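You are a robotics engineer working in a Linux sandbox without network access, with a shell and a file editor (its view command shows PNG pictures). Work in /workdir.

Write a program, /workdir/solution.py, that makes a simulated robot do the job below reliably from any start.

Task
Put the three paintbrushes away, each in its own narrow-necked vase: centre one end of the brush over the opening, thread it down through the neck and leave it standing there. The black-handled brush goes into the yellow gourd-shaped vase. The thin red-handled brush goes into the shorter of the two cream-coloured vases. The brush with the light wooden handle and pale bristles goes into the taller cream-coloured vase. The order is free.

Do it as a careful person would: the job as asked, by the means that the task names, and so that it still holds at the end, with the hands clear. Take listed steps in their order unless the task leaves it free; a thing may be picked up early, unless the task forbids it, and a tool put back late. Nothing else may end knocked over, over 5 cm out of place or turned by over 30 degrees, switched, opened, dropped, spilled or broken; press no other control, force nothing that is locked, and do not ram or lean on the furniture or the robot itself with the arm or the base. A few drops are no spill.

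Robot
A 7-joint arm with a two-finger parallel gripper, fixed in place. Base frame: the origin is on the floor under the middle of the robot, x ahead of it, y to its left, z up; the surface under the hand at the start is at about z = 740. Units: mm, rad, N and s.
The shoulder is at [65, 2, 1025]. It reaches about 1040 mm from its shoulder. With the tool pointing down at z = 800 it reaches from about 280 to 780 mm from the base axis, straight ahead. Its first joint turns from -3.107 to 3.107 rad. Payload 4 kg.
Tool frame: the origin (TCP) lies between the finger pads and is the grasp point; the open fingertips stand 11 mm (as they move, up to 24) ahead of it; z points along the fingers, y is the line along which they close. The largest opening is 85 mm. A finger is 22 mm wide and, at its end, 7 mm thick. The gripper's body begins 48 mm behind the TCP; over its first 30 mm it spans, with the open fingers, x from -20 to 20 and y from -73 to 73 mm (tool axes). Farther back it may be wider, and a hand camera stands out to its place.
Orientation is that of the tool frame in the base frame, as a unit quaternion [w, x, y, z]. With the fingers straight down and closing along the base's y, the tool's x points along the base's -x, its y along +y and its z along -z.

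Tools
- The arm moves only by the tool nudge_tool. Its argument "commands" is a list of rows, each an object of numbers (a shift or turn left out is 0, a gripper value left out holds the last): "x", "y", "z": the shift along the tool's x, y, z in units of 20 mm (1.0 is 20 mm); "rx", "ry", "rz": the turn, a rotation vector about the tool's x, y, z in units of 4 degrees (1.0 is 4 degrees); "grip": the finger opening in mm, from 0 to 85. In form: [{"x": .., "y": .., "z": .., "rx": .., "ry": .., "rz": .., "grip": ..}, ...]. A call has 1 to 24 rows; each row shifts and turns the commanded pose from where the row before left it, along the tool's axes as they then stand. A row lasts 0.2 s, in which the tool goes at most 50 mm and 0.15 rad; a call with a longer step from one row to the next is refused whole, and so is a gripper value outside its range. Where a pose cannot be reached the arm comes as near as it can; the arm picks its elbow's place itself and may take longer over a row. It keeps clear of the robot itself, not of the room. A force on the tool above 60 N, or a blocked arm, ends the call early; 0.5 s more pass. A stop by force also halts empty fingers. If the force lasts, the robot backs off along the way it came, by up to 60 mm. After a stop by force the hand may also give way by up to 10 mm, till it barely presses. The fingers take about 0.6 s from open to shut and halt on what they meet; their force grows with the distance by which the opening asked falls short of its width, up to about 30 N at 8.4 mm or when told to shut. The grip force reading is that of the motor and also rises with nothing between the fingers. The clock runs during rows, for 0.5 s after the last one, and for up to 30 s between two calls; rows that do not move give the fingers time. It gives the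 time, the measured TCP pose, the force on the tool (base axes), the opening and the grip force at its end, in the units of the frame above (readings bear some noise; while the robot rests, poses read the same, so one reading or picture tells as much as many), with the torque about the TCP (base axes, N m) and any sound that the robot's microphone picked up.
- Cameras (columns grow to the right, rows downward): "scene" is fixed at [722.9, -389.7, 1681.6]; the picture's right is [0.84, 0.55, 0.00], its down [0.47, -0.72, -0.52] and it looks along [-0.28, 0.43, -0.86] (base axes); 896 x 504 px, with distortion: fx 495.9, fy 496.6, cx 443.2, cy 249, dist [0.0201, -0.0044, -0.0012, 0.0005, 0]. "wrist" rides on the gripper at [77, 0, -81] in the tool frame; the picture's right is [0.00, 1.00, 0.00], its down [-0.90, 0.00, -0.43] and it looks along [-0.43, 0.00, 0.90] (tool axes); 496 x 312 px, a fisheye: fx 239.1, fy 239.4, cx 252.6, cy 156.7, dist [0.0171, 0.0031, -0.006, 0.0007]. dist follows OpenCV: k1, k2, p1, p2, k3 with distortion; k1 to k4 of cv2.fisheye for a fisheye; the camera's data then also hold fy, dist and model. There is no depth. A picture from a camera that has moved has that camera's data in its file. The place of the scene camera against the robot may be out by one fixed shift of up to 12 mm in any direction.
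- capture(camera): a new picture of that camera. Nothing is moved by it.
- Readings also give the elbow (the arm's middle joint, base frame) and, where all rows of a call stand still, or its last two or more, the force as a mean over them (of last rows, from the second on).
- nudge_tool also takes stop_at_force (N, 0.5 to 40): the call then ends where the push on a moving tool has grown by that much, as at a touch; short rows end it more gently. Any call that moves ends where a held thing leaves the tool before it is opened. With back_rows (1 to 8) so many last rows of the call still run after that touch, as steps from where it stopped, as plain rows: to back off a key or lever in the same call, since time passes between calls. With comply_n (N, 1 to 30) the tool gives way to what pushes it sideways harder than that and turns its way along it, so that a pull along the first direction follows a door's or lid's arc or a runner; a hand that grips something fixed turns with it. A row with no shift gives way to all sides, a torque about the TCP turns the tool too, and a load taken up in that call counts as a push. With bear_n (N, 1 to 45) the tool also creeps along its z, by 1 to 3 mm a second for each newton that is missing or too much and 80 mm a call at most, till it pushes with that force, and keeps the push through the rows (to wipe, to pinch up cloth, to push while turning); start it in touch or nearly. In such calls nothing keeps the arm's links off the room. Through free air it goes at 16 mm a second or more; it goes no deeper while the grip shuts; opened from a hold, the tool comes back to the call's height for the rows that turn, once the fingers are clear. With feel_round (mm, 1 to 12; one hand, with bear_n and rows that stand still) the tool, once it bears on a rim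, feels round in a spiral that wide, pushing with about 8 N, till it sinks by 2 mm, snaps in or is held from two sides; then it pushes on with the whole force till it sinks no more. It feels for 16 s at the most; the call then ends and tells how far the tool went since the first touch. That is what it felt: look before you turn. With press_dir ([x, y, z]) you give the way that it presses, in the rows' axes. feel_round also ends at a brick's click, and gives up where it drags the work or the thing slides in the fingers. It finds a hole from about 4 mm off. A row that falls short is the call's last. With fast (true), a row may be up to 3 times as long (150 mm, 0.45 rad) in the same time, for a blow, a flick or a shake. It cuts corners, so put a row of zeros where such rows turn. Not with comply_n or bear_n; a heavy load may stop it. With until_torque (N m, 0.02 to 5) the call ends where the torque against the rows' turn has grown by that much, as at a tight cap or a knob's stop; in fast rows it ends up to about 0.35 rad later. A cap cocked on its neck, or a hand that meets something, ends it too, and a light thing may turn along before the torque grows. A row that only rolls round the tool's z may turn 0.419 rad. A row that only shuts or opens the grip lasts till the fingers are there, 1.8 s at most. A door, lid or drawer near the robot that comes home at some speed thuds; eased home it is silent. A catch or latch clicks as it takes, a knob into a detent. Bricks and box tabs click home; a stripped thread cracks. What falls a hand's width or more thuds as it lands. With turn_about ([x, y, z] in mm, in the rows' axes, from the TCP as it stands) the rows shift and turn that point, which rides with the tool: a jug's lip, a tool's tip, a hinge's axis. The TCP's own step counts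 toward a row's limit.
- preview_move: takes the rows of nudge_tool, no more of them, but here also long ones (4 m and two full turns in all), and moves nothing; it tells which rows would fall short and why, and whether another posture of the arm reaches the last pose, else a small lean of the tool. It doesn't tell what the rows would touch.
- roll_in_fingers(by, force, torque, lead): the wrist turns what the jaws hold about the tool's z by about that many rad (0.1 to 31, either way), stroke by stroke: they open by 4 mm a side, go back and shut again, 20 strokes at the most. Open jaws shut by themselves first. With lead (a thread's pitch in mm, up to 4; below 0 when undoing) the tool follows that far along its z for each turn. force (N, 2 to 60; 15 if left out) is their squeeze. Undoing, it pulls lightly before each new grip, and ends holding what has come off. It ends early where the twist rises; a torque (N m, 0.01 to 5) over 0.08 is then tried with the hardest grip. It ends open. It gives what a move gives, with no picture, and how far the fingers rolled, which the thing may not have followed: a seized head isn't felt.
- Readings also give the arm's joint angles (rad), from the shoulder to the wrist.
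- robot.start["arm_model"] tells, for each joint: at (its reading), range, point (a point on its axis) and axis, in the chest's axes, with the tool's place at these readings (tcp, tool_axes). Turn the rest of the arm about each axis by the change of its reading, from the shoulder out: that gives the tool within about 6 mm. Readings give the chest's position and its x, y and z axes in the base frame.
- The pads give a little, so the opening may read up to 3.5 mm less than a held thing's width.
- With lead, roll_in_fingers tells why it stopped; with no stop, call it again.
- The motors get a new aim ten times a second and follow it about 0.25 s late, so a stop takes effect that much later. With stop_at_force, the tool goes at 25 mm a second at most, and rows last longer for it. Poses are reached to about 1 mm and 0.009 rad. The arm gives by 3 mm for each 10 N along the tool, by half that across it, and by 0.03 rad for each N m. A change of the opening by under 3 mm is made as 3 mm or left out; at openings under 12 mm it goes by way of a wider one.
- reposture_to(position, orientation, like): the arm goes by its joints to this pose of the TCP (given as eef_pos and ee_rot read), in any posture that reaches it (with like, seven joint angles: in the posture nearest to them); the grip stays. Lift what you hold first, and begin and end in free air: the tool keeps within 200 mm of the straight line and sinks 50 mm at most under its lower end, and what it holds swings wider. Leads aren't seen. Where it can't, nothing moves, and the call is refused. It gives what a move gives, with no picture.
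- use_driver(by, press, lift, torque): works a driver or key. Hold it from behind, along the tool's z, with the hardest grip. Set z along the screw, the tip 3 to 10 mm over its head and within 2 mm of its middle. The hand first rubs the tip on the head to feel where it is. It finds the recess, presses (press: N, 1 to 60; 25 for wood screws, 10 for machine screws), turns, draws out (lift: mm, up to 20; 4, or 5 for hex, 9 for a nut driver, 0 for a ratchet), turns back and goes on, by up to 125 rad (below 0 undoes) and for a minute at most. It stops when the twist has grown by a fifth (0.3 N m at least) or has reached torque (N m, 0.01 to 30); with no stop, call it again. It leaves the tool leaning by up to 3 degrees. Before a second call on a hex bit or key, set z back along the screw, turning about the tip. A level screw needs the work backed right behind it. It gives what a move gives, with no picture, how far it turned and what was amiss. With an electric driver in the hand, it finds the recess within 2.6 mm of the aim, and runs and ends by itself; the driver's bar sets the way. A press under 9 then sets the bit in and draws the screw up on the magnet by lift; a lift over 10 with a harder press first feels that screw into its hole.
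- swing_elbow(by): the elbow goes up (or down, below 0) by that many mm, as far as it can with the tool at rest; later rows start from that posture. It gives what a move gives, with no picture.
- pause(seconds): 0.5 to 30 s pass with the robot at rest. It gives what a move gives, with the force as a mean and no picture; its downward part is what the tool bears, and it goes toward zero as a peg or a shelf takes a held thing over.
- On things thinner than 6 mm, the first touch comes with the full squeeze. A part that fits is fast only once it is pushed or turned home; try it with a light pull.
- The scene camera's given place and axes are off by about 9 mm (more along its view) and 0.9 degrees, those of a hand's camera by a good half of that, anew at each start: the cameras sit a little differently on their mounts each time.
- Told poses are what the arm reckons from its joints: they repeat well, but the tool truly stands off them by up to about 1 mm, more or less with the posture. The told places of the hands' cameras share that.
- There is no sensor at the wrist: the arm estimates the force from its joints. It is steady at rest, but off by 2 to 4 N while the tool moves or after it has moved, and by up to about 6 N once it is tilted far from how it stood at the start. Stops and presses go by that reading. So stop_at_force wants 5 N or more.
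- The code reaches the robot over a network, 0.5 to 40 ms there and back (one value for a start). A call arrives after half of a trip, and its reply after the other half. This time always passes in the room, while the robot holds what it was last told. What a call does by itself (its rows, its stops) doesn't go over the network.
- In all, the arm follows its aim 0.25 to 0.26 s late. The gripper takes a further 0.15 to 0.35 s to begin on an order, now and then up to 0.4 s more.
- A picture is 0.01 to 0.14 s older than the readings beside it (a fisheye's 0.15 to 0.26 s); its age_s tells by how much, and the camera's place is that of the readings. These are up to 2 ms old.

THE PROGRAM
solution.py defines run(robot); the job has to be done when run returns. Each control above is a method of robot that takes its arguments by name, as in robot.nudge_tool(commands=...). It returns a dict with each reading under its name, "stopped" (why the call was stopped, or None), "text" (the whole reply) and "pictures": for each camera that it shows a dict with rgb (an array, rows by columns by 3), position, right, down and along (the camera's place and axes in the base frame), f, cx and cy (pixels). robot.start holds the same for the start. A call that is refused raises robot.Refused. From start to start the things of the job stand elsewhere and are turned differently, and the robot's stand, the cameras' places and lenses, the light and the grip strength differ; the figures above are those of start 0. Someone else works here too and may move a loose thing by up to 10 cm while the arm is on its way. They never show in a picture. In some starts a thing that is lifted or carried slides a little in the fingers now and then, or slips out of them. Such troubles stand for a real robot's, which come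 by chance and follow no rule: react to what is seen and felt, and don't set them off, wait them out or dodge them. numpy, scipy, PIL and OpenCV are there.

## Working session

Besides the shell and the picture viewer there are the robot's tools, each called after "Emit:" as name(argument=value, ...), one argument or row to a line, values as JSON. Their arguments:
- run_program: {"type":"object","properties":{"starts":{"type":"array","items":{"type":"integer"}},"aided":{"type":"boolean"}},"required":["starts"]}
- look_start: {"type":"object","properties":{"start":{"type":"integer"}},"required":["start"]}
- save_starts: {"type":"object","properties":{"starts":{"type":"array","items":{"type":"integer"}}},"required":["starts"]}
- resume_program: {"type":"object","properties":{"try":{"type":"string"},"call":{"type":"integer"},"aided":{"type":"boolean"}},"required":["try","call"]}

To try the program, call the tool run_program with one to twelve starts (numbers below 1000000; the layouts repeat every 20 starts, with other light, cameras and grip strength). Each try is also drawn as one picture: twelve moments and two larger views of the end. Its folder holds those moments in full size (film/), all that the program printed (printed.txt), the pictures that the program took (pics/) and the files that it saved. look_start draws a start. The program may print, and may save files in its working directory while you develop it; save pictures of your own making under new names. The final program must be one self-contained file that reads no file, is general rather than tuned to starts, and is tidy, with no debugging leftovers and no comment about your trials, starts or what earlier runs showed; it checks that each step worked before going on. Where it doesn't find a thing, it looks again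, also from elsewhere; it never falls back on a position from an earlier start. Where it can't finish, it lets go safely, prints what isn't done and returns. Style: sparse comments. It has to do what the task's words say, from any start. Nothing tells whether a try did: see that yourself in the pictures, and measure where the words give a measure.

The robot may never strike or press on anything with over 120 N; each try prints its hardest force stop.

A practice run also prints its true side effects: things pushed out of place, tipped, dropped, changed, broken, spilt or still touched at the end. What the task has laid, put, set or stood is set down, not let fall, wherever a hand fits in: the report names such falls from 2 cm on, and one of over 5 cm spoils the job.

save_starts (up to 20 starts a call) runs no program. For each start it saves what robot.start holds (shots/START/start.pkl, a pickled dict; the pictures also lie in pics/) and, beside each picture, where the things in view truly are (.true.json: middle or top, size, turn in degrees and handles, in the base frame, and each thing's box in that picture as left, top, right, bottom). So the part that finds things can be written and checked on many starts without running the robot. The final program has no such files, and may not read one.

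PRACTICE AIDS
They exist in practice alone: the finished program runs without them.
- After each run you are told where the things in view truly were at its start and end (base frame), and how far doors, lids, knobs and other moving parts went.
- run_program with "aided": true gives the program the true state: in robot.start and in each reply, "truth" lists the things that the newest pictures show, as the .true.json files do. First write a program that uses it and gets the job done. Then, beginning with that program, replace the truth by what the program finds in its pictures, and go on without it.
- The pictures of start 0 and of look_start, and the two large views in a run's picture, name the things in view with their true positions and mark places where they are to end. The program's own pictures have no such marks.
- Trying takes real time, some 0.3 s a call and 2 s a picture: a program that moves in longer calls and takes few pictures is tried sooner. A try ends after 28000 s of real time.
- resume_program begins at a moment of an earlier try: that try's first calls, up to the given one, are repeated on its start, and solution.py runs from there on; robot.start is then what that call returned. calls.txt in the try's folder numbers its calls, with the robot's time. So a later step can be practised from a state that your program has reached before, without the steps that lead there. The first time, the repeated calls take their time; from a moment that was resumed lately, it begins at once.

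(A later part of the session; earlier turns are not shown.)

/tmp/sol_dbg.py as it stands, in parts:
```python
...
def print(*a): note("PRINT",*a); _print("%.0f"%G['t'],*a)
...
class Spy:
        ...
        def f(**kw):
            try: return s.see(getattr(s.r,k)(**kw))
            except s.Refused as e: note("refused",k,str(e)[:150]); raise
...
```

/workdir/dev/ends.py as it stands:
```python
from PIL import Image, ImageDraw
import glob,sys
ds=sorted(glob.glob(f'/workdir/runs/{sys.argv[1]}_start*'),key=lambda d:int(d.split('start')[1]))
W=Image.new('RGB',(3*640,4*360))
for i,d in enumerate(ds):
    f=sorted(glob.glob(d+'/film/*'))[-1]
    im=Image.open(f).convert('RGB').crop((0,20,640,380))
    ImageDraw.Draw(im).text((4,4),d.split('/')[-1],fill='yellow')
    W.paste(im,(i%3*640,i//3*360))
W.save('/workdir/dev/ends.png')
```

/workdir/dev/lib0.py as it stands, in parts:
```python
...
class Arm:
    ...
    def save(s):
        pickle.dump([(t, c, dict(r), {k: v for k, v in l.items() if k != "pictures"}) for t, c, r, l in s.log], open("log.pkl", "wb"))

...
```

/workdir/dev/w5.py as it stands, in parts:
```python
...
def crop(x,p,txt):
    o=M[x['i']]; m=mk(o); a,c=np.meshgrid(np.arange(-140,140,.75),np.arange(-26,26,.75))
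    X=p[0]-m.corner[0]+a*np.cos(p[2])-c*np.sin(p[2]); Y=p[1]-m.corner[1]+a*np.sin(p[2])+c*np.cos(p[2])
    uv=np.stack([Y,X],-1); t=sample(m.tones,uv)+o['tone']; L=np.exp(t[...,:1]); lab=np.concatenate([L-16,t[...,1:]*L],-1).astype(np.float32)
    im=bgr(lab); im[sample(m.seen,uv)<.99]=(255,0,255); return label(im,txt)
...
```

View /workdir/dev/ends.png

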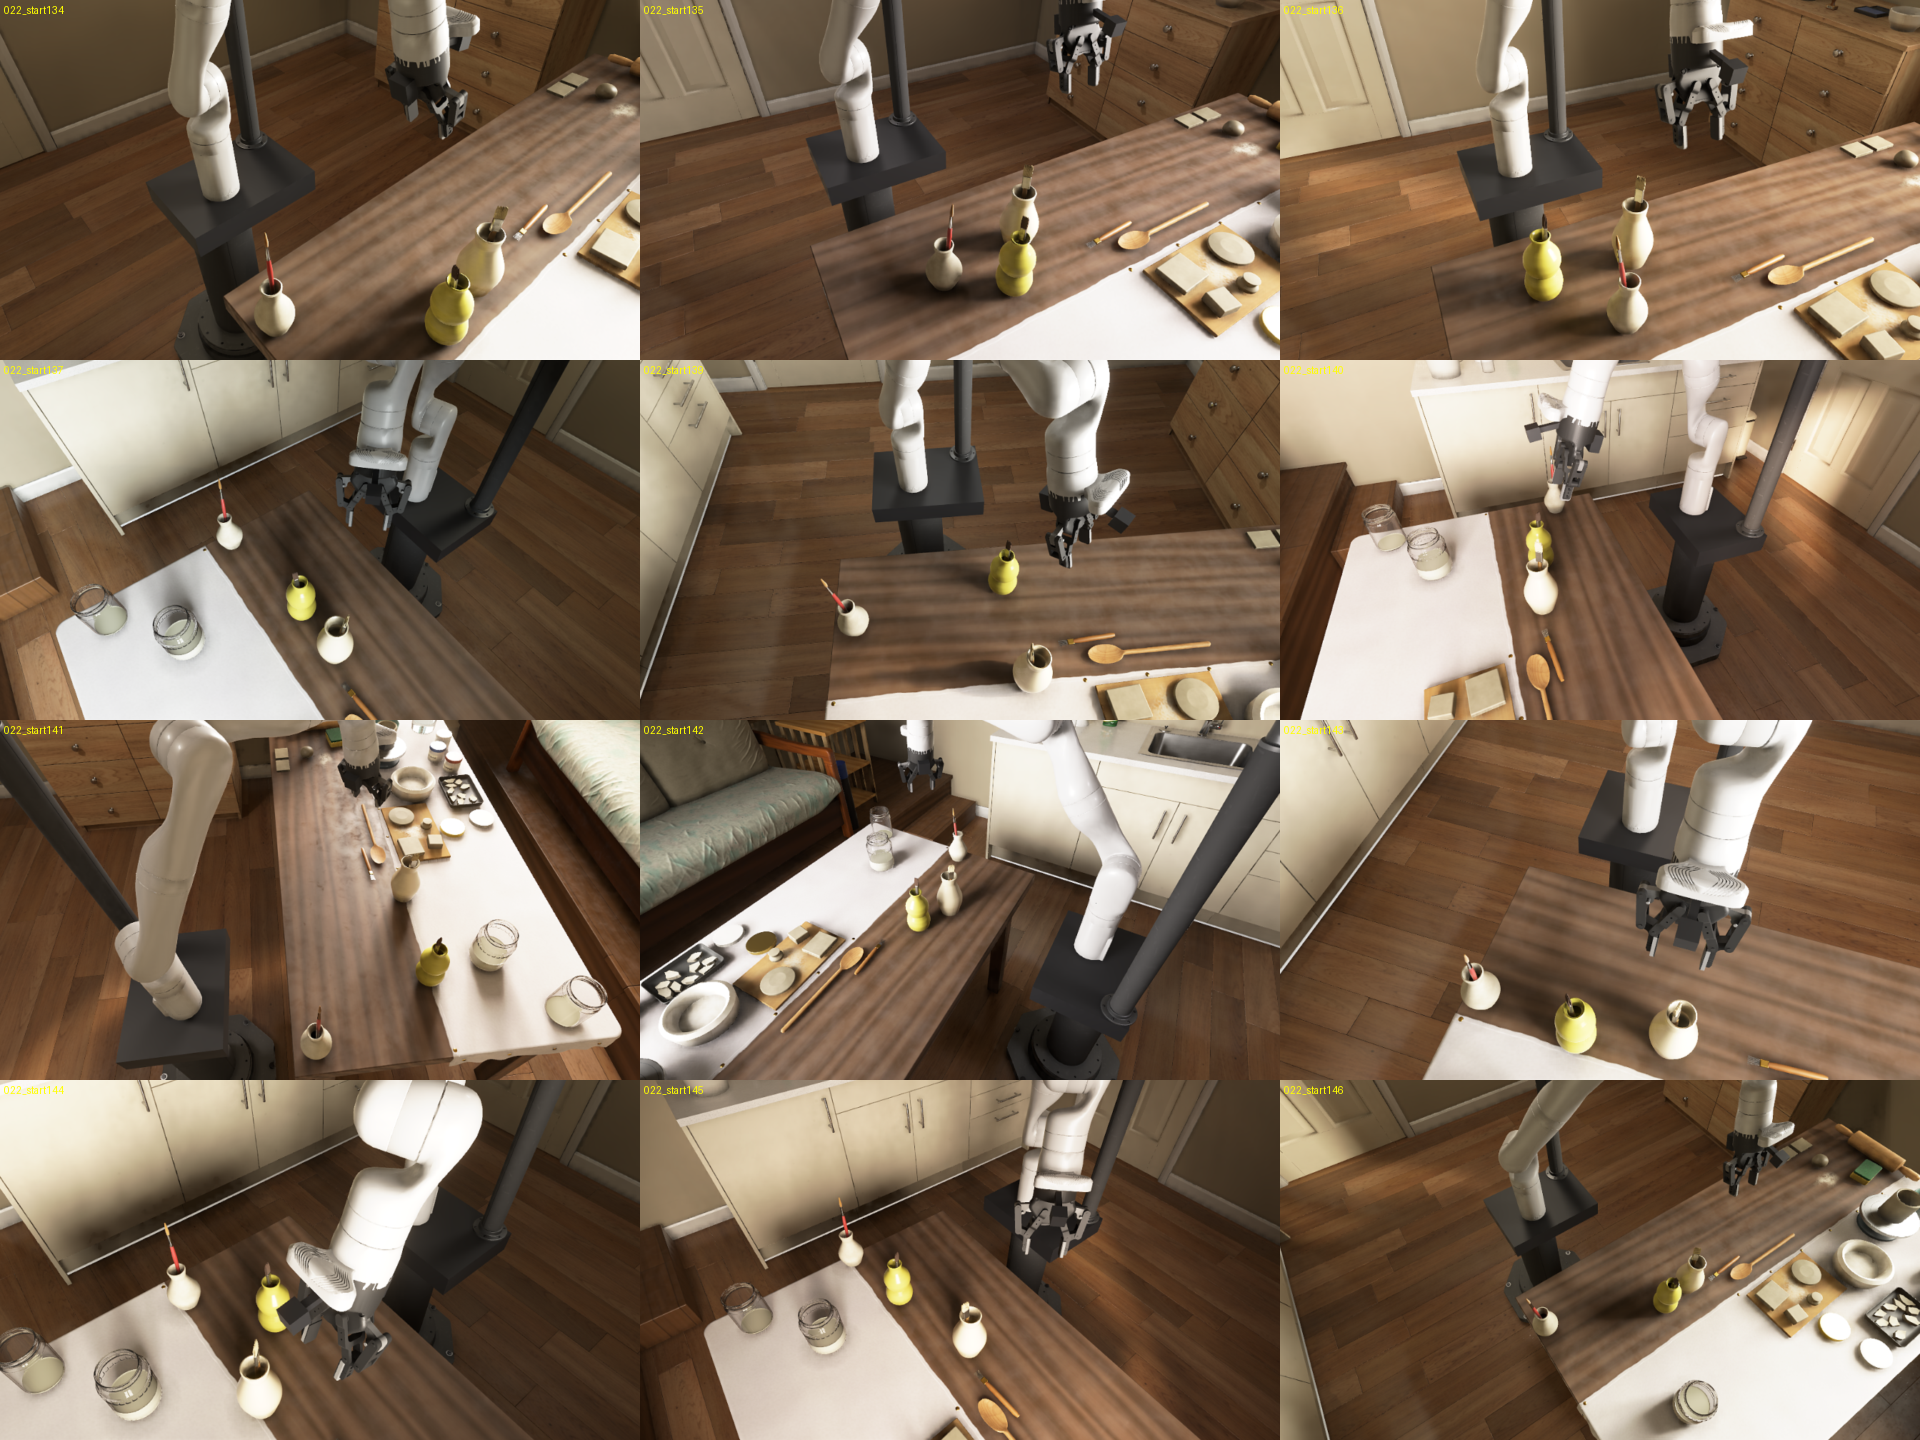

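```bash
cd /workdir/dev; cat misses.py; python misses.py 022; ls ../runs/022_start146; cat ../runs/022_start146/printed.txt; cat caps.py; cat sheet.py
```

```text
from PIL import Image, ImageDraw
import glob,sys,json,numpy as np
ds=sorted(glob.glob(f'/workdir/runs/{sys.argv[1]}_start*'),key=lambda d:int(d.split('start')[1]))
pairs=[]
for d in ds:
    calls=[l.split()[3] for l in open(d+'/calls.txt')]
    caps=[i for i,c in enumerate(calls) if c=='capture']
    pics=sorted(glob.glob(d+'/pics/*_wrist.png'))[1:]
    assert len(pics)==len(caps),(d,len(pics),len(caps))
    P=[np.array(json.load(open(p[:-3]+'json'))['position']) for p in pics]
    for k in range(len(caps)-2):
        between=calls[caps[k]:caps[k+1]]
        if abs(P[k][2]-1069)<8 and between.count('nudge_tool')>=6:
            for j in (k+1,k+2,k+3):
                if j<len(P) and np.linalg.norm(P[j]-P[k])<8 and abs(P[k+1][2]-1189)<10:
                    pairs.append((d.split('start')[1],pics[k],pics[j])); break
print(len(pairs))
n=len(pairs)
W=Image.new('RGB',(4*496,(n+1)//2*312))
for i,(s,a,b) in enumerate(pairs):
    for j,f in enumerate((a,b)):
        im=Image.open(f).convert('RGB'); ImageDraw.Draw(im).text((4,4),s+' '+f.split('/')[-1],fill='yellow')
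        W.paste(im,((i%2*2+j)*496,i//2*312))
W.save('/workdir/dev/miss.png')
4
calls.txt
film
film.png
pics
printed.txt
solution.py
import glob,json,sys,os
os.chdir('/workdir/runs/'+sys.argv[1]); t0=float(sys.argv[2]); t1=float(sys.argv[3])
calls=[l.split() for l in open('calls.txt')]
pics=iter(sorted(glob.glob('pics/*_wrist.png'))[1:])
for c in calls:
    p=next(pics) if c[3]=='capture' else None
    if t0<=float(c[1])<=t1:
        if p: print('[%s t%s pic%s %s]'%(c[0],c[1],p[5:8],[int(v) for v in json.load(open(p[:-3]+'json'))['position']]))
        elif c[3]!='pause': print(c[3][:3]+':'+c[1],end=' ')
import sys,glob
from PIL import Image, ImageDraw
d=sys.argv[1]; ids=sys.argv[2:]
W=Image.new('RGB',(4*496,(len(ids)+3)//4*312))
for i,k in enumerate(ids):
    im=Image.open(f'/workdir/runs/{d}/pics/{int(k):03d}_wrist.png').convert('RGB'); ImageDraw.Draw(im).text((4,4),k,fill='yellow')
    W.paste(im,(i%4*496,i//4*312))
W.save('/workdir/dev/x.png')
```

View /workdir/runs/022_start146/film.png

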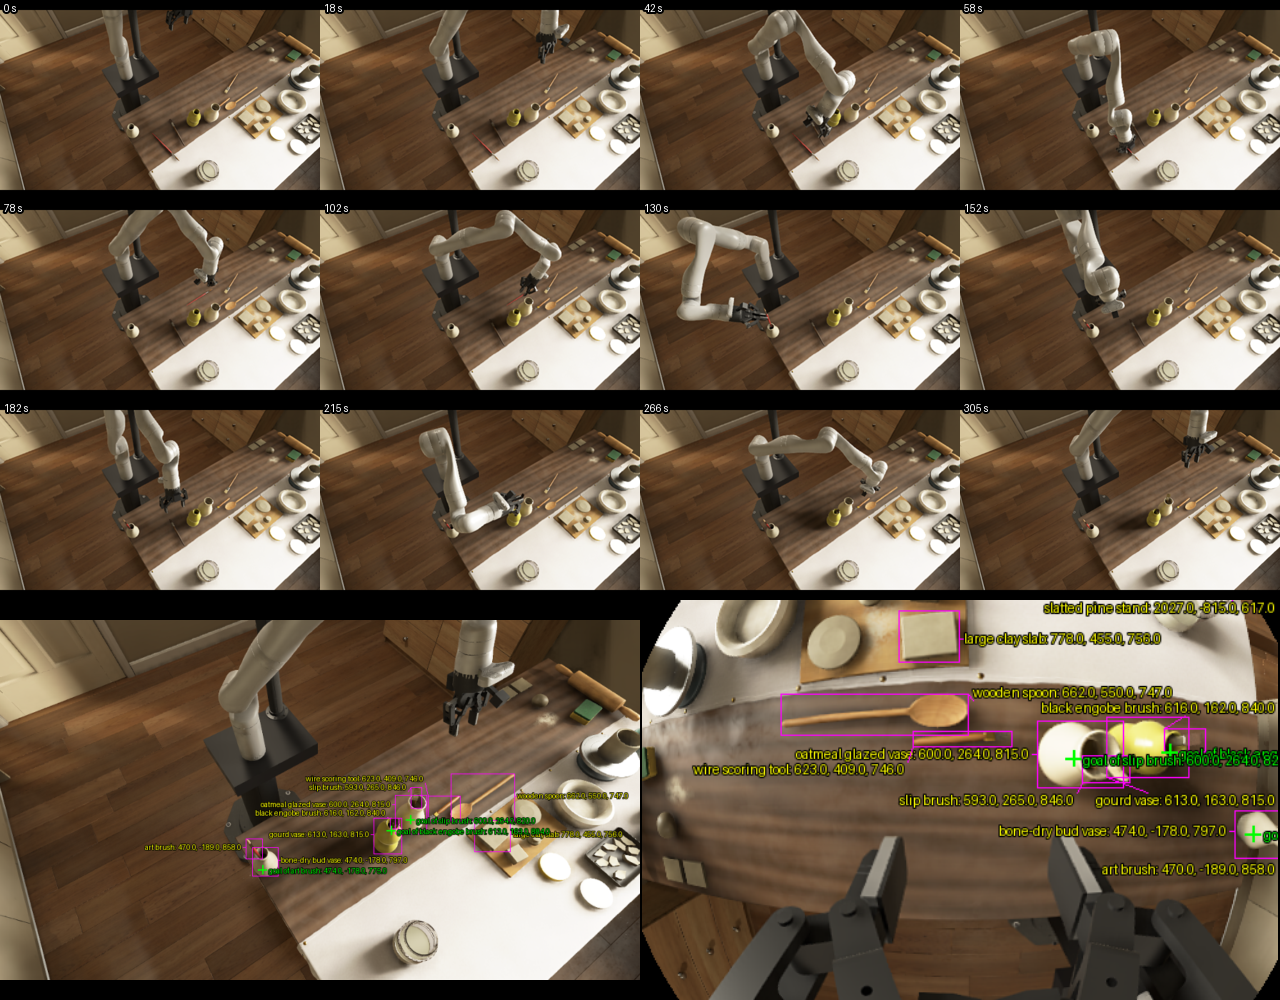

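```bash
cd /workdir/dev; python caps.py 022_start146 140 270; echo; ls ../runs/022_start146/film; python - <<'E'
from PIL import Image
import glob
fs=sorted(glob.glob('/workdir/runs/022_start146/film/*'))
print([ (f.split('/')[-1],Image.open(f).size) for f in fs])
E
```

```text
nud:141.1 nud:143.0 nud:144.7 rep:152.5 rep:157.1 [97 t158.1 pic120 [608, -176, 1189]]
nud:159.2 rep:162.2 [101 t163.2 pic125 [612, 298, 1189]]
rep:166.2 [104 t167.2 pic128 [517, 403, 1209]]
rep:169.3 [107 t170.3 pic131 [649, 82, 1209]]
rep:172.6 [110 t173.6 pic135 [609, 40, 1069]]
rep:182.2 nud:183.7 nud:185.0 nud:188.9 nud:190.6 nud:193.3 nud:194.0 nud:195.3 nud:196.4 nud:198.3 rep:202.0 rep:204.1 nud:204.8 [125 t205.9 pic153 [612, 24, 1183]]
nud:206.8 [128 t207.8 pic156 [612, 53, 1183]]
nud:208.7 [131 t209.7 pic159 [612, 83, 1183]]
nud:210.6 [134 t211.6 pic162 [612, 114, 1184]]
nud:212.5 nud:213.2 nud:215.1 [139 t216.2 pic168 [613, 90, 1141]]
nud:219.3 nud:222.4 nud:223.5 nud:224.8 nud:226.5 nud:228.2 rep:232.9 rep:237.6 [149 t238.6 pic180 [612, 298, 1189]]
nud:239.7 rep:241.1 [153 t242.1 pic184 [600, 399, 1189]]
rep:244.8 [156 t245.8 pic187 [535, 579, 1069]]
rep:252.0 nud:253.5 nud:254.8 nud:258.9 nud:260.4 nud:263.7 nud:264.4 nud:265.7 nud:266.8 nud:268.7 
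00_0s.png
01_18s.png
02_42s.png
03_58s.png
04_78s.png
05_102s.png
06_130s.png
07_152s.png
08_182s.png
09_215s.png
10_266s.png
11_305s.png
[('00_0s.png', (640, 400)), ('01_18s.png', (640, 400)), ('02_42s.png', (640, 400)), ('03_58s.png', (640, 400)), ('04_78s.png', (640, 400)), ('05_102s.png', (640, 400)), ('06_130s.png', (640, 400)), ('07_152s.png', (640, 400)), ('08_182s.png', (640, 400)), ('09_215s.png', (640, 400)), ('10_266s.png', (640, 400)), ('11_305s.png', (640, 400))]
```

View /workdir/dev/miss.png

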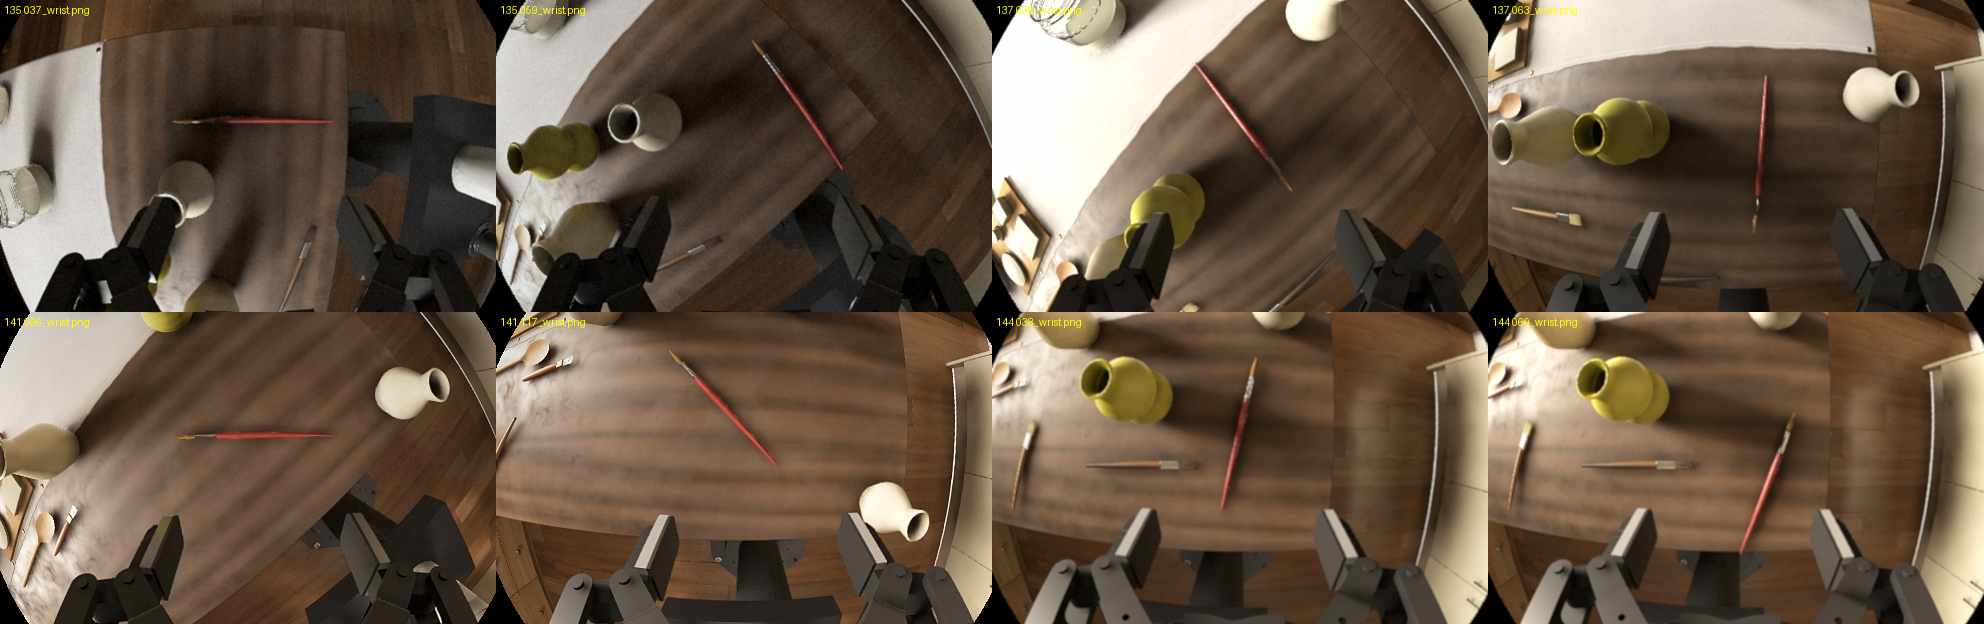

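```bash
cd /workdir/dev; python - <<'E'
from PIL import Image, ImageDraw
import glob
fs=sorted(glob.glob('/workdir/runs/022_start146/film/*'))[3:9]
W=Image.new('RGB',(3*640,2*480))
for i,f in enumerate(fs):
    im=Image.open(f).convert('RGB').crop((220,90,540,330)).resize((640,480),Image.LANCZOS); ImageDraw.Draw(im).text((4,4),f.split('/')[-1],fill='yellow')
    W.paste(im,(i%3*640,i//3*480))
W.save('x.png')
E
python caps.py 022_start146 40 140
```

```text
[28 t40.1 pic034 [609, -176, 1189]]
rep:41.8 [31 t42.8 pic038 [641, -65, 1069]]
rep:46.4 nud:47.7 nud:49.0 nud:53.0 nud:54.5 nud:57.8 nud:58.5 nud:59.8 nud:60.9 nud:62.8 rep:66.7 [44 t67.7 pic055 [479, 280, 1189]]
rep:70.1 nud:72.0 nud:75.3 nud:76.5 nud:78.2 nud:79.5 rep:82.2 [53 t83.2 pic067 [608, -176, 1189]]
rep:86.4 [56 t87.4 pic070 [499, 320, 1069]]
rep:95.5 nud:96.8 nud:98.1 nud:102.0 nud:103.7 nud:106.5 nud:107.2 nud:108.3 nud:109.4 nud:111.3 rep:116.0 rep:118.6 nud:119.3 [71 t120.3 pic089 [403, -297, 1128]]
nud:121.3 [74 t122.3 pic093 [418, -272, 1127]]
nud:123.2 [77 t124.2 pic096 [433, -244, 1128]]
nud:125.2 [80 t126.2 pic099 [449, -219, 1128]]
nud:127.0 nud:127.7 nud:129.6 [85 t130.6 pic105 [438, -235, 1089]]
nud:133.3 nud:136.4 nud:137.1 nud:138.4 nud:139.5 
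```

View /workdir/dev/x.png

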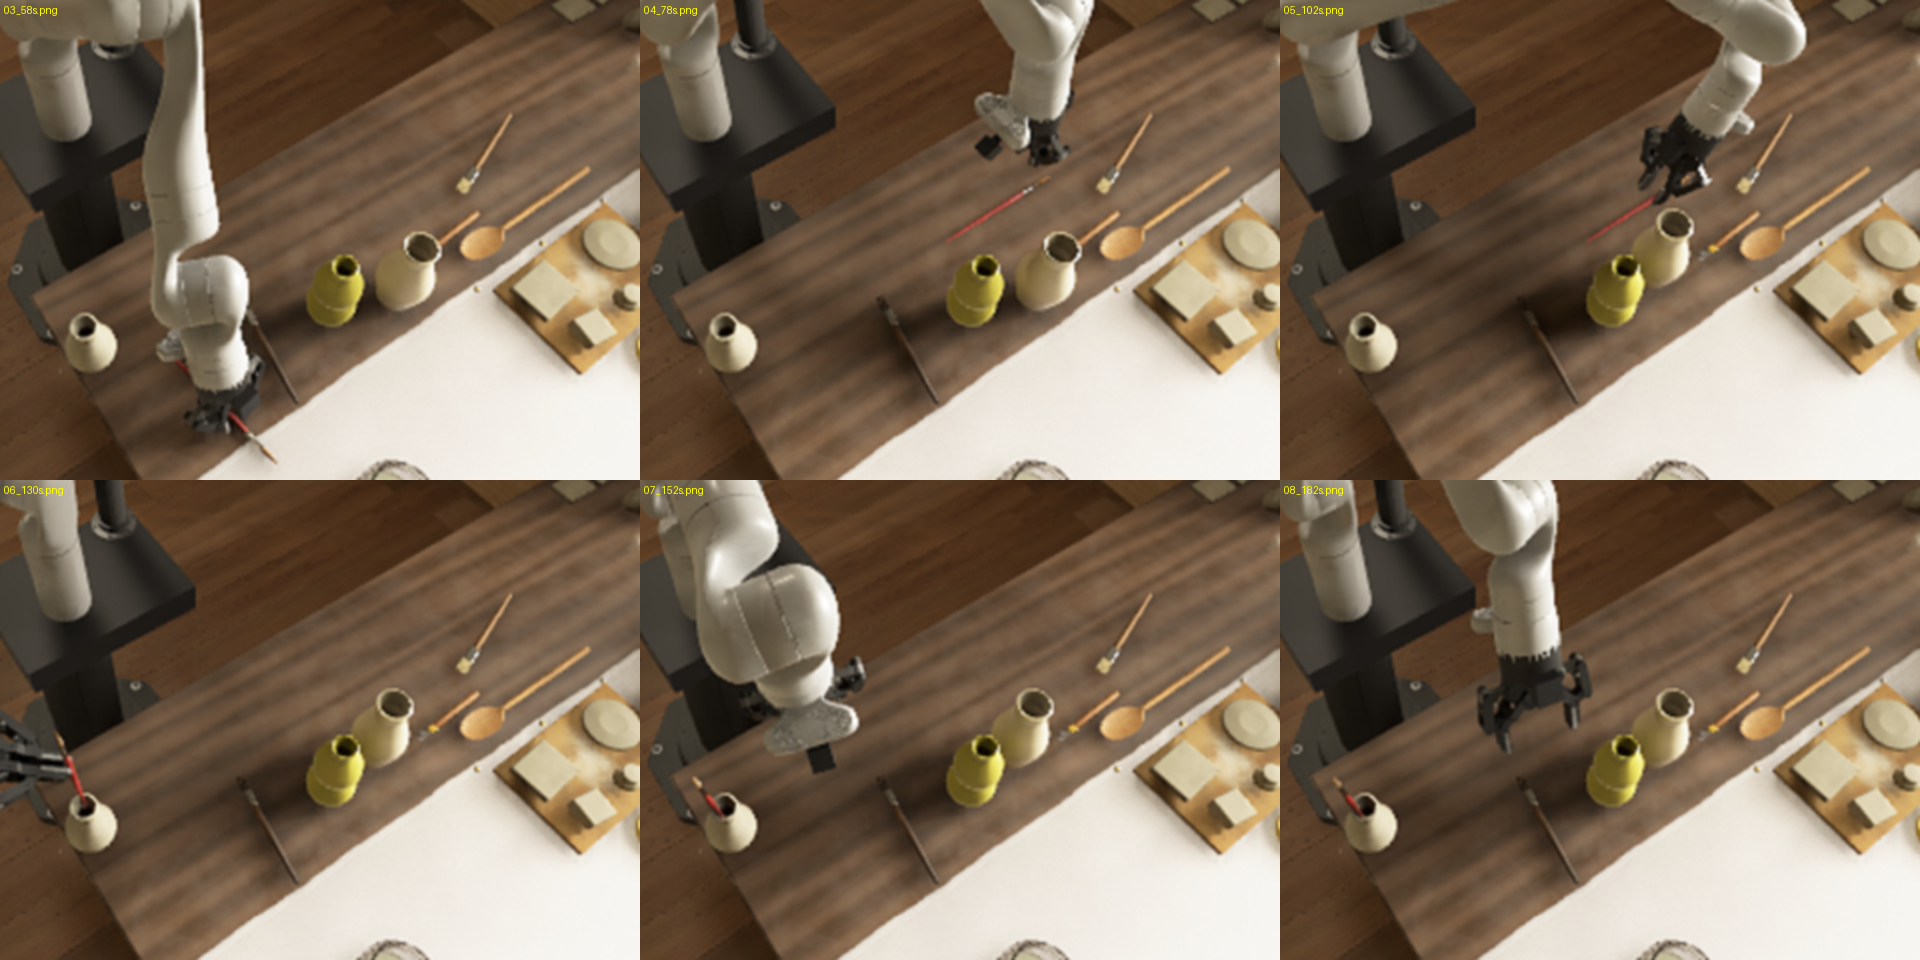

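Emit:
run_program(
  starts=[147,148,149,150,151,152,153,158,165,174,177,180],
  aided=false,
)

```text
start 147: the program ran to its end; ended at 287 s after 187 calls; force stops 0; side effects: none; picture: runs/023_start147/film.png
truly, at the start (base frame, mm): black engobe brush middle [450.0, 271.0, 746.0], turned 84.0 degrees; gourd vase middle [533.0, 235.0, 815.0], turned -133.0 degrees; slatted pine stand middle [2027.0, -765.0, 617.0], turned -90.0 degrees; art brush middle [483.0, 47.0, 744.0], turned 12.0 degrees; bone-dry bud vase middle [459.0, -93.0, 797.0], turned 158.0 degrees; slip brush middle [416.0, 543.0, 746.0], turned 82.0 degrees; oatmeal glazed vase middle [663.0, 152.0, 815.0], turned 16.0 degrees
truly, at the end (base frame, mm): black engobe brush middle [534.0, 230.0, 840.0], turned -78.0 degrees; gourd vase middle [533.0, 235.0, 815.0], turned -133.0 degrees; slatted pine stand middle [2027.0, -765.0, 617.0], turned -90.0 degrees; art brush middle [460.0, -82.0, 855.0], turned 79.0 degrees; bone-dry bud vase middle [459.0, -93.0, 797.0], turned 158.0 degrees; slip brush middle [660.0, 144.0, 846.0], turned -109.0 degrees; oatmeal glazed vase middle [663.0, 152.0, 815.0], turned 16.0 degrees

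start 148: the program ran to its end; ended at 424 s after 261 calls; force stops 0; side effects: none; picture: runs/023_start148/film.png
truly, at the start (base frame, mm): black engobe brush middle [433.0, 39.0, 746.0], turned -138.0 degrees; gourd vase middle [590.0, -31.0, 815.0], turned 61.0 degrees; slatted pine stand middle [2027.0, -865.0, 617.0], turned -90.0 degrees; art brush middle [677.0, -194.0, 744.0], turned 122.0 degrees; bone-dry bud vase middle [549.0, -224.0, 797.0], turned 65.0 degrees; slip brush middle [550.0, 184.0, 746.0], turned -83.0 degrees; oatmeal glazed vase middle [442.0, 199.0, 815.0], turned -171.0 degrees
truly, at the end (base frame, mm): black engobe brush middle [588.0, -26.0, 840.0], turned 109.0 degrees; gourd vase middle [590.0, -31.0, 815.0], turned 61.0 degrees; slatted pine stand middle [2027.0, -865.0, 617.0], turned -90.0 degrees; art brush middle [544.0, -235.0, 858.0], turned -116.0 degrees; bone-dry bud vase middle [549.0, -224.0, 797.0], turned 65.0 degrees; slip brush middle [435.0, 206.0, 846.0], turned 141.0 degrees; oatmeal glazed vase middle [442.0, 199.0, 815.0], turned -171.0 degrees; wire scoring tool middle [623.0, 359.0, 746.0], turned -86.0 degrees
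wooden brush: the fingers did not shut on it

start 149: the program ran to its end; ended at 310 s after 218 calls; force stops 0; side effects: none; picture: runs/023_start149/film.png
truly, at the start (base frame, mm): black engobe brush middle [354.0, 1.0, 746.0], turned -78.0 degrees; gourd vase middle [656.0, 90.0, 815.0], turned 105.0 degrees; slatted pine stand middle [2027.0, -865.0, 617.0], turned -90.0 degrees; art brush middle [421.0, -217.0, 744.0], turned 33.0 degrees; bone-dry bud vase middle [589.0, -138.0, 797.0], turned 89.0 degrees; slip brush middle [487.0, 265.0, 746.0], turned 109.0 degrees; oatmeal glazed vase middle [538.0, 49.0, 815.0], turned -91.0 degrees
truly, at the end (base frame, mm): black engobe brush middle [653.0, 94.0, 840.0], turned 118.0 degrees; gourd vase middle [656.0, 90.0, 815.0], turned 105.0 degrees; slatted pine stand middle [2027.0, -865.0, 617.0], turned -90.0 degrees; art brush middle [586.0, -150.0, 858.0], turned -107.0 degrees; bone-dry bud vase middle [589.0, -138.0, 797.0], turned 89.0 degrees; slip brush middle [536.0, 40.0, 846.0], turned -105.0 degrees; oatmeal glazed vase middle [538.0, 49.0, 815.0], turned -91.0 degrees
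wooden brush: it slipped out of the fingers
wooden brush: it slid in the fingers

start 150: the program ran to its end; ended at 317 s after 193 calls; force stops 0; side effects: none; picture: runs/023_start150/film.png
truly, at the start (base frame, mm): black engobe brush middle [343.0, 200.0, 746.0], turned 61.0 degrees; gourd vase middle [545.0, 87.0, 815.0], turned 148.0 degrees; slatted pine stand middle [1977.0, -815.0, 617.0], turned -90.0 degrees; art brush middle [390.0, -124.0, 744.0], turned 41.0 degrees; bone-dry bud vase middle [645.0, -168.0, 798.0], turned -77.0 degrees; slip brush middle [326.0, 548.0, 746.0], turned -77.0 degrees; oatmeal glazed vase middle [459.0, 235.0, 815.0], turned -102.0 degrees
truly, at the end (base frame, mm): black engobe brush middle [542.0, 84.0, 840.0], turned -131.0 degrees; gourd vase middle [545.0, 87.0, 815.0], turned 148.0 degrees; slatted pine stand middle [1977.0, -815.0, 617.0], turned -90.0 degrees; art brush middle [637.0, -178.0, 858.0], turned -132.0 degrees; bone-dry bud vase middle [645.0, -168.0, 798.0], turned -77.0 degrees; slip brush middle [450.0, 240.0, 846.0], turned 164.0 degrees; oatmeal glazed vase middle [459.0, 235.0, 815.0], turned -102.0 degrees; wire scoring tool middle [573.0, 409.0, 746.0], turned -86.0 degrees

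start 151: the program ran to its end; ended at 269 s after 162 calls; force stops 0; side effects: none; picture: runs/023_start151/film.png
truly, at the start (base frame, mm): black engobe brush middle [529.0, 67.0, 746.0], turned 170.0 degrees; gourd vase middle [688.0, 5.0, 815.0], turned 155.0 degrees; slatted pine stand middle [2027.0, -815.0, 617.0], turned -90.0 degrees; art brush middle [350.0, -92.0, 744.0], turned 81.0 degrees; bone-dry bud vase middle [522.0, -70.0, 797.0], turned -153.0 degrees; slip brush middle [520.0, 296.0, 746.0], turned -177.0 degrees; oatmeal glazed vase middle [547.0, 219.0, 815.0], turned 91.0 degrees
truly, at the end (base frame, mm): black engobe brush middle [689.0, 2.0, 841.0], turned -62.0 degrees; gourd vase middle [688.0, 5.0, 815.0], turned 155.0 degrees; art brush middle [531.0, -65.0, 858.0], turned 43.0 degrees; bone-dry bud vase middle [522.0, -70.0, 797.0], turned -153.0 degrees; slip brush middle [547.0, 209.0, 846.0], turned -92.0 degrees; oatmeal glazed vase middle [547.0, 219.0, 815.0], turned 91.0 degrees

start 152: the program ran to its end; ended at 312 s after 187 calls; force stops 0; side effects: none; picture: runs/023_start152/film.png
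truly, at the start (base frame, mm): black engobe brush middle [423.0, 270.0, 746.0], turned 105.0 degrees; gourd vase middle [534.0, 42.0, 815.0], turned 49.0 degrees; slatted pine stand middle [2027.0, -815.0, 617.0], turned -90.0 degrees; art brush middle [411.0, -167.0, 744.0], turned 158.0 degrees; bone-dry bud vase middle [618.0, -131.0, 797.0], turned 38.0 degrees; slip brush middle [353.0, 231.0, 746.0], turned 81.0 degrees; oatmeal glazed vase middle [604.0, 233.0, 815.0], turned 26.0 degrees
truly, at the end (base frame, mm): black engobe brush middle [535.0, 38.0, 840.0], turned -73.0 degrees; gourd vase middle [534.0, 42.0, 815.0], turned 49.0 degrees; slatted pine stand middle [2027.0, -815.0, 617.0], turned -90.0 degrees; art brush middle [613.0, -141.0, 855.0], turned -115.0 degrees; bone-dry bud vase middle [618.0, -131.0, 797.0], turned 38.0 degrees; slip brush middle [611.0, 233.0, 846.0], turned -11.0 degrees; oatmeal glazed vase middle [604.0, 233.0, 815.0], turned 26.0 degrees; slip jar middle [879.0, 33.0, 806.0], turned -92.0 degrees
red brush: the fingers did not shut on it

start 153: the program ran to its end; ended at 308 s after 204 calls; force stops 0; side effects: none; picture: runs/023_start153/film.png
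truly, at the start (base frame, mm): black engobe brush middle [402.0, 75.0, 746.0], turned 40.0 degrees; gourd vase middle [619.0, 101.0, 815.0], turned -68.0 degrees; slatted pine stand middle [2027.0, -815.0, 617.0], turned -90.0 degrees; art brush middle [487.0, -182.0, 744.0], turned -178.0 degrees; bone-dry bud vase middle [699.0, -54.0, 798.0], turned -123.0 degrees; slip brush middle [404.0, 276.0, 746.0], turned -21.0 degrees; oatmeal glazed vase middle [582.0, 231.0, 815.0], turned -148.0 degrees
truly, at the end (base frame, mm): black engobe brush middle [622.0, 98.0, 840.0], turned -61.0 degrees; gourd vase middle [619.0, 101.0, 815.0], turned -68.0 degrees; slatted pine stand middle [2027.0, -815.0, 617.0], turned -90.0 degrees; art brush middle [696.0, -66.0, 858.0], turned -110.0 degrees; bone-dry bud vase middle [699.0, -54.0, 798.0], turned -123.0 degrees; slip brush middle [576.0, 238.0, 846.0], turned 143.0 degrees; oatmeal glazed vase middle [582.0, 231.0, 815.0], turned -148.0 degrees; slip jar middle [879.0, 33.0, 806.0], turned -92.0 degrees

start 158: the program ran to its end; ended at 285 s after 204 calls; force stops 0; side effects: none; picture: runs/023_start158/film.png
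truly, at the start (base frame, mm): black engobe brush middle [344.0, 112.0, 746.0], turned 137.0 degrees; gourd vase middle [619.0, 3.0, 815.0], turned 132.0 degrees; slatted pine stand middle [1977.0, -865.0, 617.0], turned -90.0 degrees; art brush middle [444.0, -74.0, 744.0], turned -17.0 degrees; bone-dry bud vase middle [406.0, -218.0, 797.0], turned -78.0 degrees; slip brush middle [359.0, 463.0, 746.0], turned -122.0 degrees; oatmeal glazed vase middle [523.0, 141.0, 815.0], turned 115.0 degrees; wire scoring tool middle [573.0, 359.0, 746.0], turned -86.0 degrees
truly, at the end (base frame, mm): black engobe brush middle [620.0, -1.0, 840.0], turned -76.0 degrees; gourd vase middle [619.0, 3.0, 815.0], turned 132.0 degrees; slatted pine stand middle [1977.0, -865.0, 617.0], turned -90.0 degrees; art brush middle [399.0, -227.0, 858.0], turned -113.0 degrees; bone-dry bud vase middle [406.0, -218.0, 797.0], turned -78.0 degrees; slip brush middle [530.0, 138.0, 846.0], turned -45.0 degrees; oatmeal glazed vase middle [523.0, 141.0, 815.0], turned 115.0 degrees
red brush: the fingers did not shut on it
black brush: it slid in the fingers

start 165: the program ran to its end; ended at 257 s after 162 calls; force stops 0; side effects: none; picture: runs/023_start165/film.png
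truly, at the start (base frame, mm): black engobe brush middle [497.0, 166.0, 746.0], turned -124.0 degrees; gourd vase middle [657.0, 80.0, 815.0], turned 144.0 degrees; slatted pine stand middle [2027.0, -765.0, 617.0], turned -90.0 degrees; art brush middle [514.0, -28.0, 744.0], turned 57.0 degrees; bone-dry bud vase middle [700.0, -134.0, 798.0], turned -171.0 degrees; slip brush middle [483.0, 554.0, 746.0], turned 163.0 degrees; oatmeal glazed vase middle [598.0, 323.0, 815.0], turned -99.0 degrees
truly, at the end (base frame, mm): black engobe brush middle [654.0, 83.0, 840.0], turned 150.0 degrees; gourd vase middle [657.0, 80.0, 815.0], turned 144.0 degrees; art brush middle [688.0, -134.0, 858.0], turned 180.0 degrees; bone-dry bud vase middle [700.0, -134.0, 798.0], turned -171.0 degrees; slip brush middle [599.0, 333.0, 846.0], turned 82.0 degrees; oatmeal glazed vase middle [598.0, 323.0, 815.0], turned -99.0 degrees; wire scoring tool middle [623.0, 459.0, 746.0], turned -86.0 degrees; wooden spoon middle [662.0, 600.0, 747.0], turned -89.0 degrees

start 174: the program ran to its end; ended at 298 s after 192 calls; force stops 0; side effects: none; picture: runs/023_start174/film.png
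truly, at the start (base frame, mm): black engobe brush middle [557.0, 281.0, 746.0], turned 90.0 degrees; gourd vase middle [664.0, 100.0, 815.0], turned 139.0 degrees; slatted pine stand middle [2027.0, -765.0, 617.0], turned -90.0 degrees; art brush middle [417.0, 6.0, 744.0], turned -154.0 degrees; bone-dry bud vase middle [451.0, -121.0, 797.0], turned 156.0 degrees; slip brush middle [482.0, 509.0, 746.0], turned -160.0 degrees; oatmeal glazed vase middle [638.0, 228.0, 815.0], turned -78.0 degrees
truly, at the end (base frame, mm): black engobe brush middle [665.0, 95.0, 840.0], turned -56.0 degrees; gourd vase middle [664.0, 100.0, 815.0], turned 139.0 degrees; slatted pine stand middle [2027.0, -765.0, 617.0], turned -90.0 degrees; art brush middle [448.0, -109.0, 858.0], turned 101.0 degrees; bone-dry bud vase middle [451.0, -121.0, 797.0], turned 156.0 degrees; slip brush middle [632.0, 233.0, 846.0], turned 130.0 degrees; oatmeal glazed vase middle [638.0, 228.0, 815.0], turned -78.0 degrees; wire scoring tool middle [623.0, 459.0, 746.0], turned -86.0 degrees; large clay slab middle [778.0, 505.0, 756.0], turned -85.0 degrees; wooden spoon middle [662.0, 600.0, 747.0], turned -89.0 degrees

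start 177: the program ran to its end; ended at 313 s after 205 calls; force stops 0; side effects: none; picture: runs/023_start177/film.png
truly, at the start (base frame, mm): black engobe brush middle [351.0, 131.0, 746.0], turned 97.0 degrees; gourd vase middle [598.0, 130.0, 815.0], turned -15.0 degrees; slatted pine stand middle [2027.0, -815.0, 617.0], turned -90.0 degrees; art brush middle [600.0, -2.0, 744.0], turned 171.0 degrees; bone-dry bud vase middle [640.0, -174.0, 797.0], turned 159.0 degrees; slip brush middle [454.0, 377.0, 746.0], turned -92.0 degrees; oatmeal glazed vase middle [597.0, 267.0, 815.0], turned 65.0 degrees
truly, at the end (base frame, mm): black engobe brush middle [602.0, 130.0, 840.0], turned -2.0 degrees; gourd vase middle [598.0, 130.0, 815.0], turned -15.0 degrees; slatted pine stand middle [2027.0, -815.0, 617.0], turned -90.0 degrees; art brush middle [636.0, -163.0, 858.0], turned 112.0 degrees; bone-dry bud vase middle [640.0, -174.0, 797.0], turned 159.0 degrees; slip brush middle [605.0, 260.0, 846.0], turned -61.0 degrees; oatmeal glazed vase middle [597.0, 267.0, 815.0], turned 65.0 degrees; wire scoring tool middle [623.0, 409.0, 746.0], turned -86.0 degrees
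wooden brush: the fingers did not shut on it
black brush: it slipped out of the fingers

start 180: the program ran to its end; ended at 449 s after 272 calls; force stops 0; side effects: none; picture: runs/023_start180/film.png
truly, at the start (base frame, mm): black engobe brush middle [479.0, 369.0, 746.0], turned 70.0 degrees; gourd vase middle [633.0, 104.0, 815.0], turned -32.0 degrees; slatted pine stand middle [2077.0, -815.0, 617.0], turned -90.0 degrees; art brush middle [693.0, -97.0, 744.0], turned 43.0 degrees; bone-dry bud vase middle [528.0, -152.0, 797.0], turned 154.0 degrees; slip brush middle [566.0, 394.0, 746.0], turned 85.0 degrees; oatmeal glazed vase middle [663.0, 259.0, 815.0], turned 86.0 degrees
truly, at the end (base frame, mm): black engobe brush middle [634.0, 99.0, 840.0], turned -85.0 degrees; gourd vase middle [633.0, 104.0, 815.0], turned -32.0 degrees; slatted pine stand middle [2077.0, -815.0, 617.0], turned -90.0 degrees; art brush middle [524.0, -163.0, 857.0], turned -108.0 degrees; bone-dry bud vase middle [528.0, -152.0, 797.0], turned 154.0 degrees; slip brush middle [658.0, 251.0, 846.0], turned -113.0 degrees; oatmeal glazed vase middle [663.0, 259.0, 815.0], turned 86.0 degrees
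red brush: the fingers did not shut on it
red brush: the fingers did not shut on it
```

```bash
cd /workdir/dev; python ends.py 023; cmp ../solution.py final_022.py && cmp ../solution.py ../runs/023_start180/solution.py && echo same; grep -n "dbg\|truth\|open(\|pickle\|imwrite\|imread\|^import\|^from" ../solution.py; awk 'length>120' ../solution.py; grep -n "#" ../solution.py; python -m pyflakes ../solution.py 2>&1 | head; cat ../runs/02[23]_start*/printed.txt | sed 's/^[a-z]* brush: //' | sort | uniq -c
```

```text
same
2:from collections import Counter, namedtuple
4:import cv2
5:import numpy as np
6:from scipy.interpolate import PchipInterpolator
7:from scipy.optimize import least_squares
8:from scipy.spatial.transform import Rotation as Rot
12:# The area that is searched, and the x and y from which on a brush is carried well over the table.
16:# Vase outlines as (height, radius) pairs.
27:# Places to look from, as (x, y, yaw of the hand).
37:# A stretch of a brush: where it ends (from the handle's tip), its half width, its two hues against the table's,
38:# how they shift in warmer light, and their spread.
40:# grip: where to hold it for threading; openings: the fingers' opening by place along it; taper: the handle's half
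41:# width at 0 and 120 mm; edge: a flat head's half width when it stands on edge; mark: its most telling part;
42:# least: the lowest score that counts as found.
68:# Distance from the handle's tip, camera toward the bristles (1) or the tip (-1), the tool's lean, and its yaw
69:# against the brush.
612:        # A mere edge has the inside somewhere between its two flanks; a brush stands out from both.
726:            # The handle stays as it is while all that lies behind it changes.
744:        # A finger hides the very tip, but the handle may show far enough to tell that it has not sagged.
859:            # Once the brush is known, a thing that lay elsewhere from the start is only a look-alike.
953:        # The opening tells where along the brush the fingers are; on its side it gives another, the same each time.
1067:                # A fresh grip sets it straight again.
python3.13: No module named pyflakes
      5 it slid in the fingers
      3 it slipped out of the fingers
     10 the fingers did not shut on it
```

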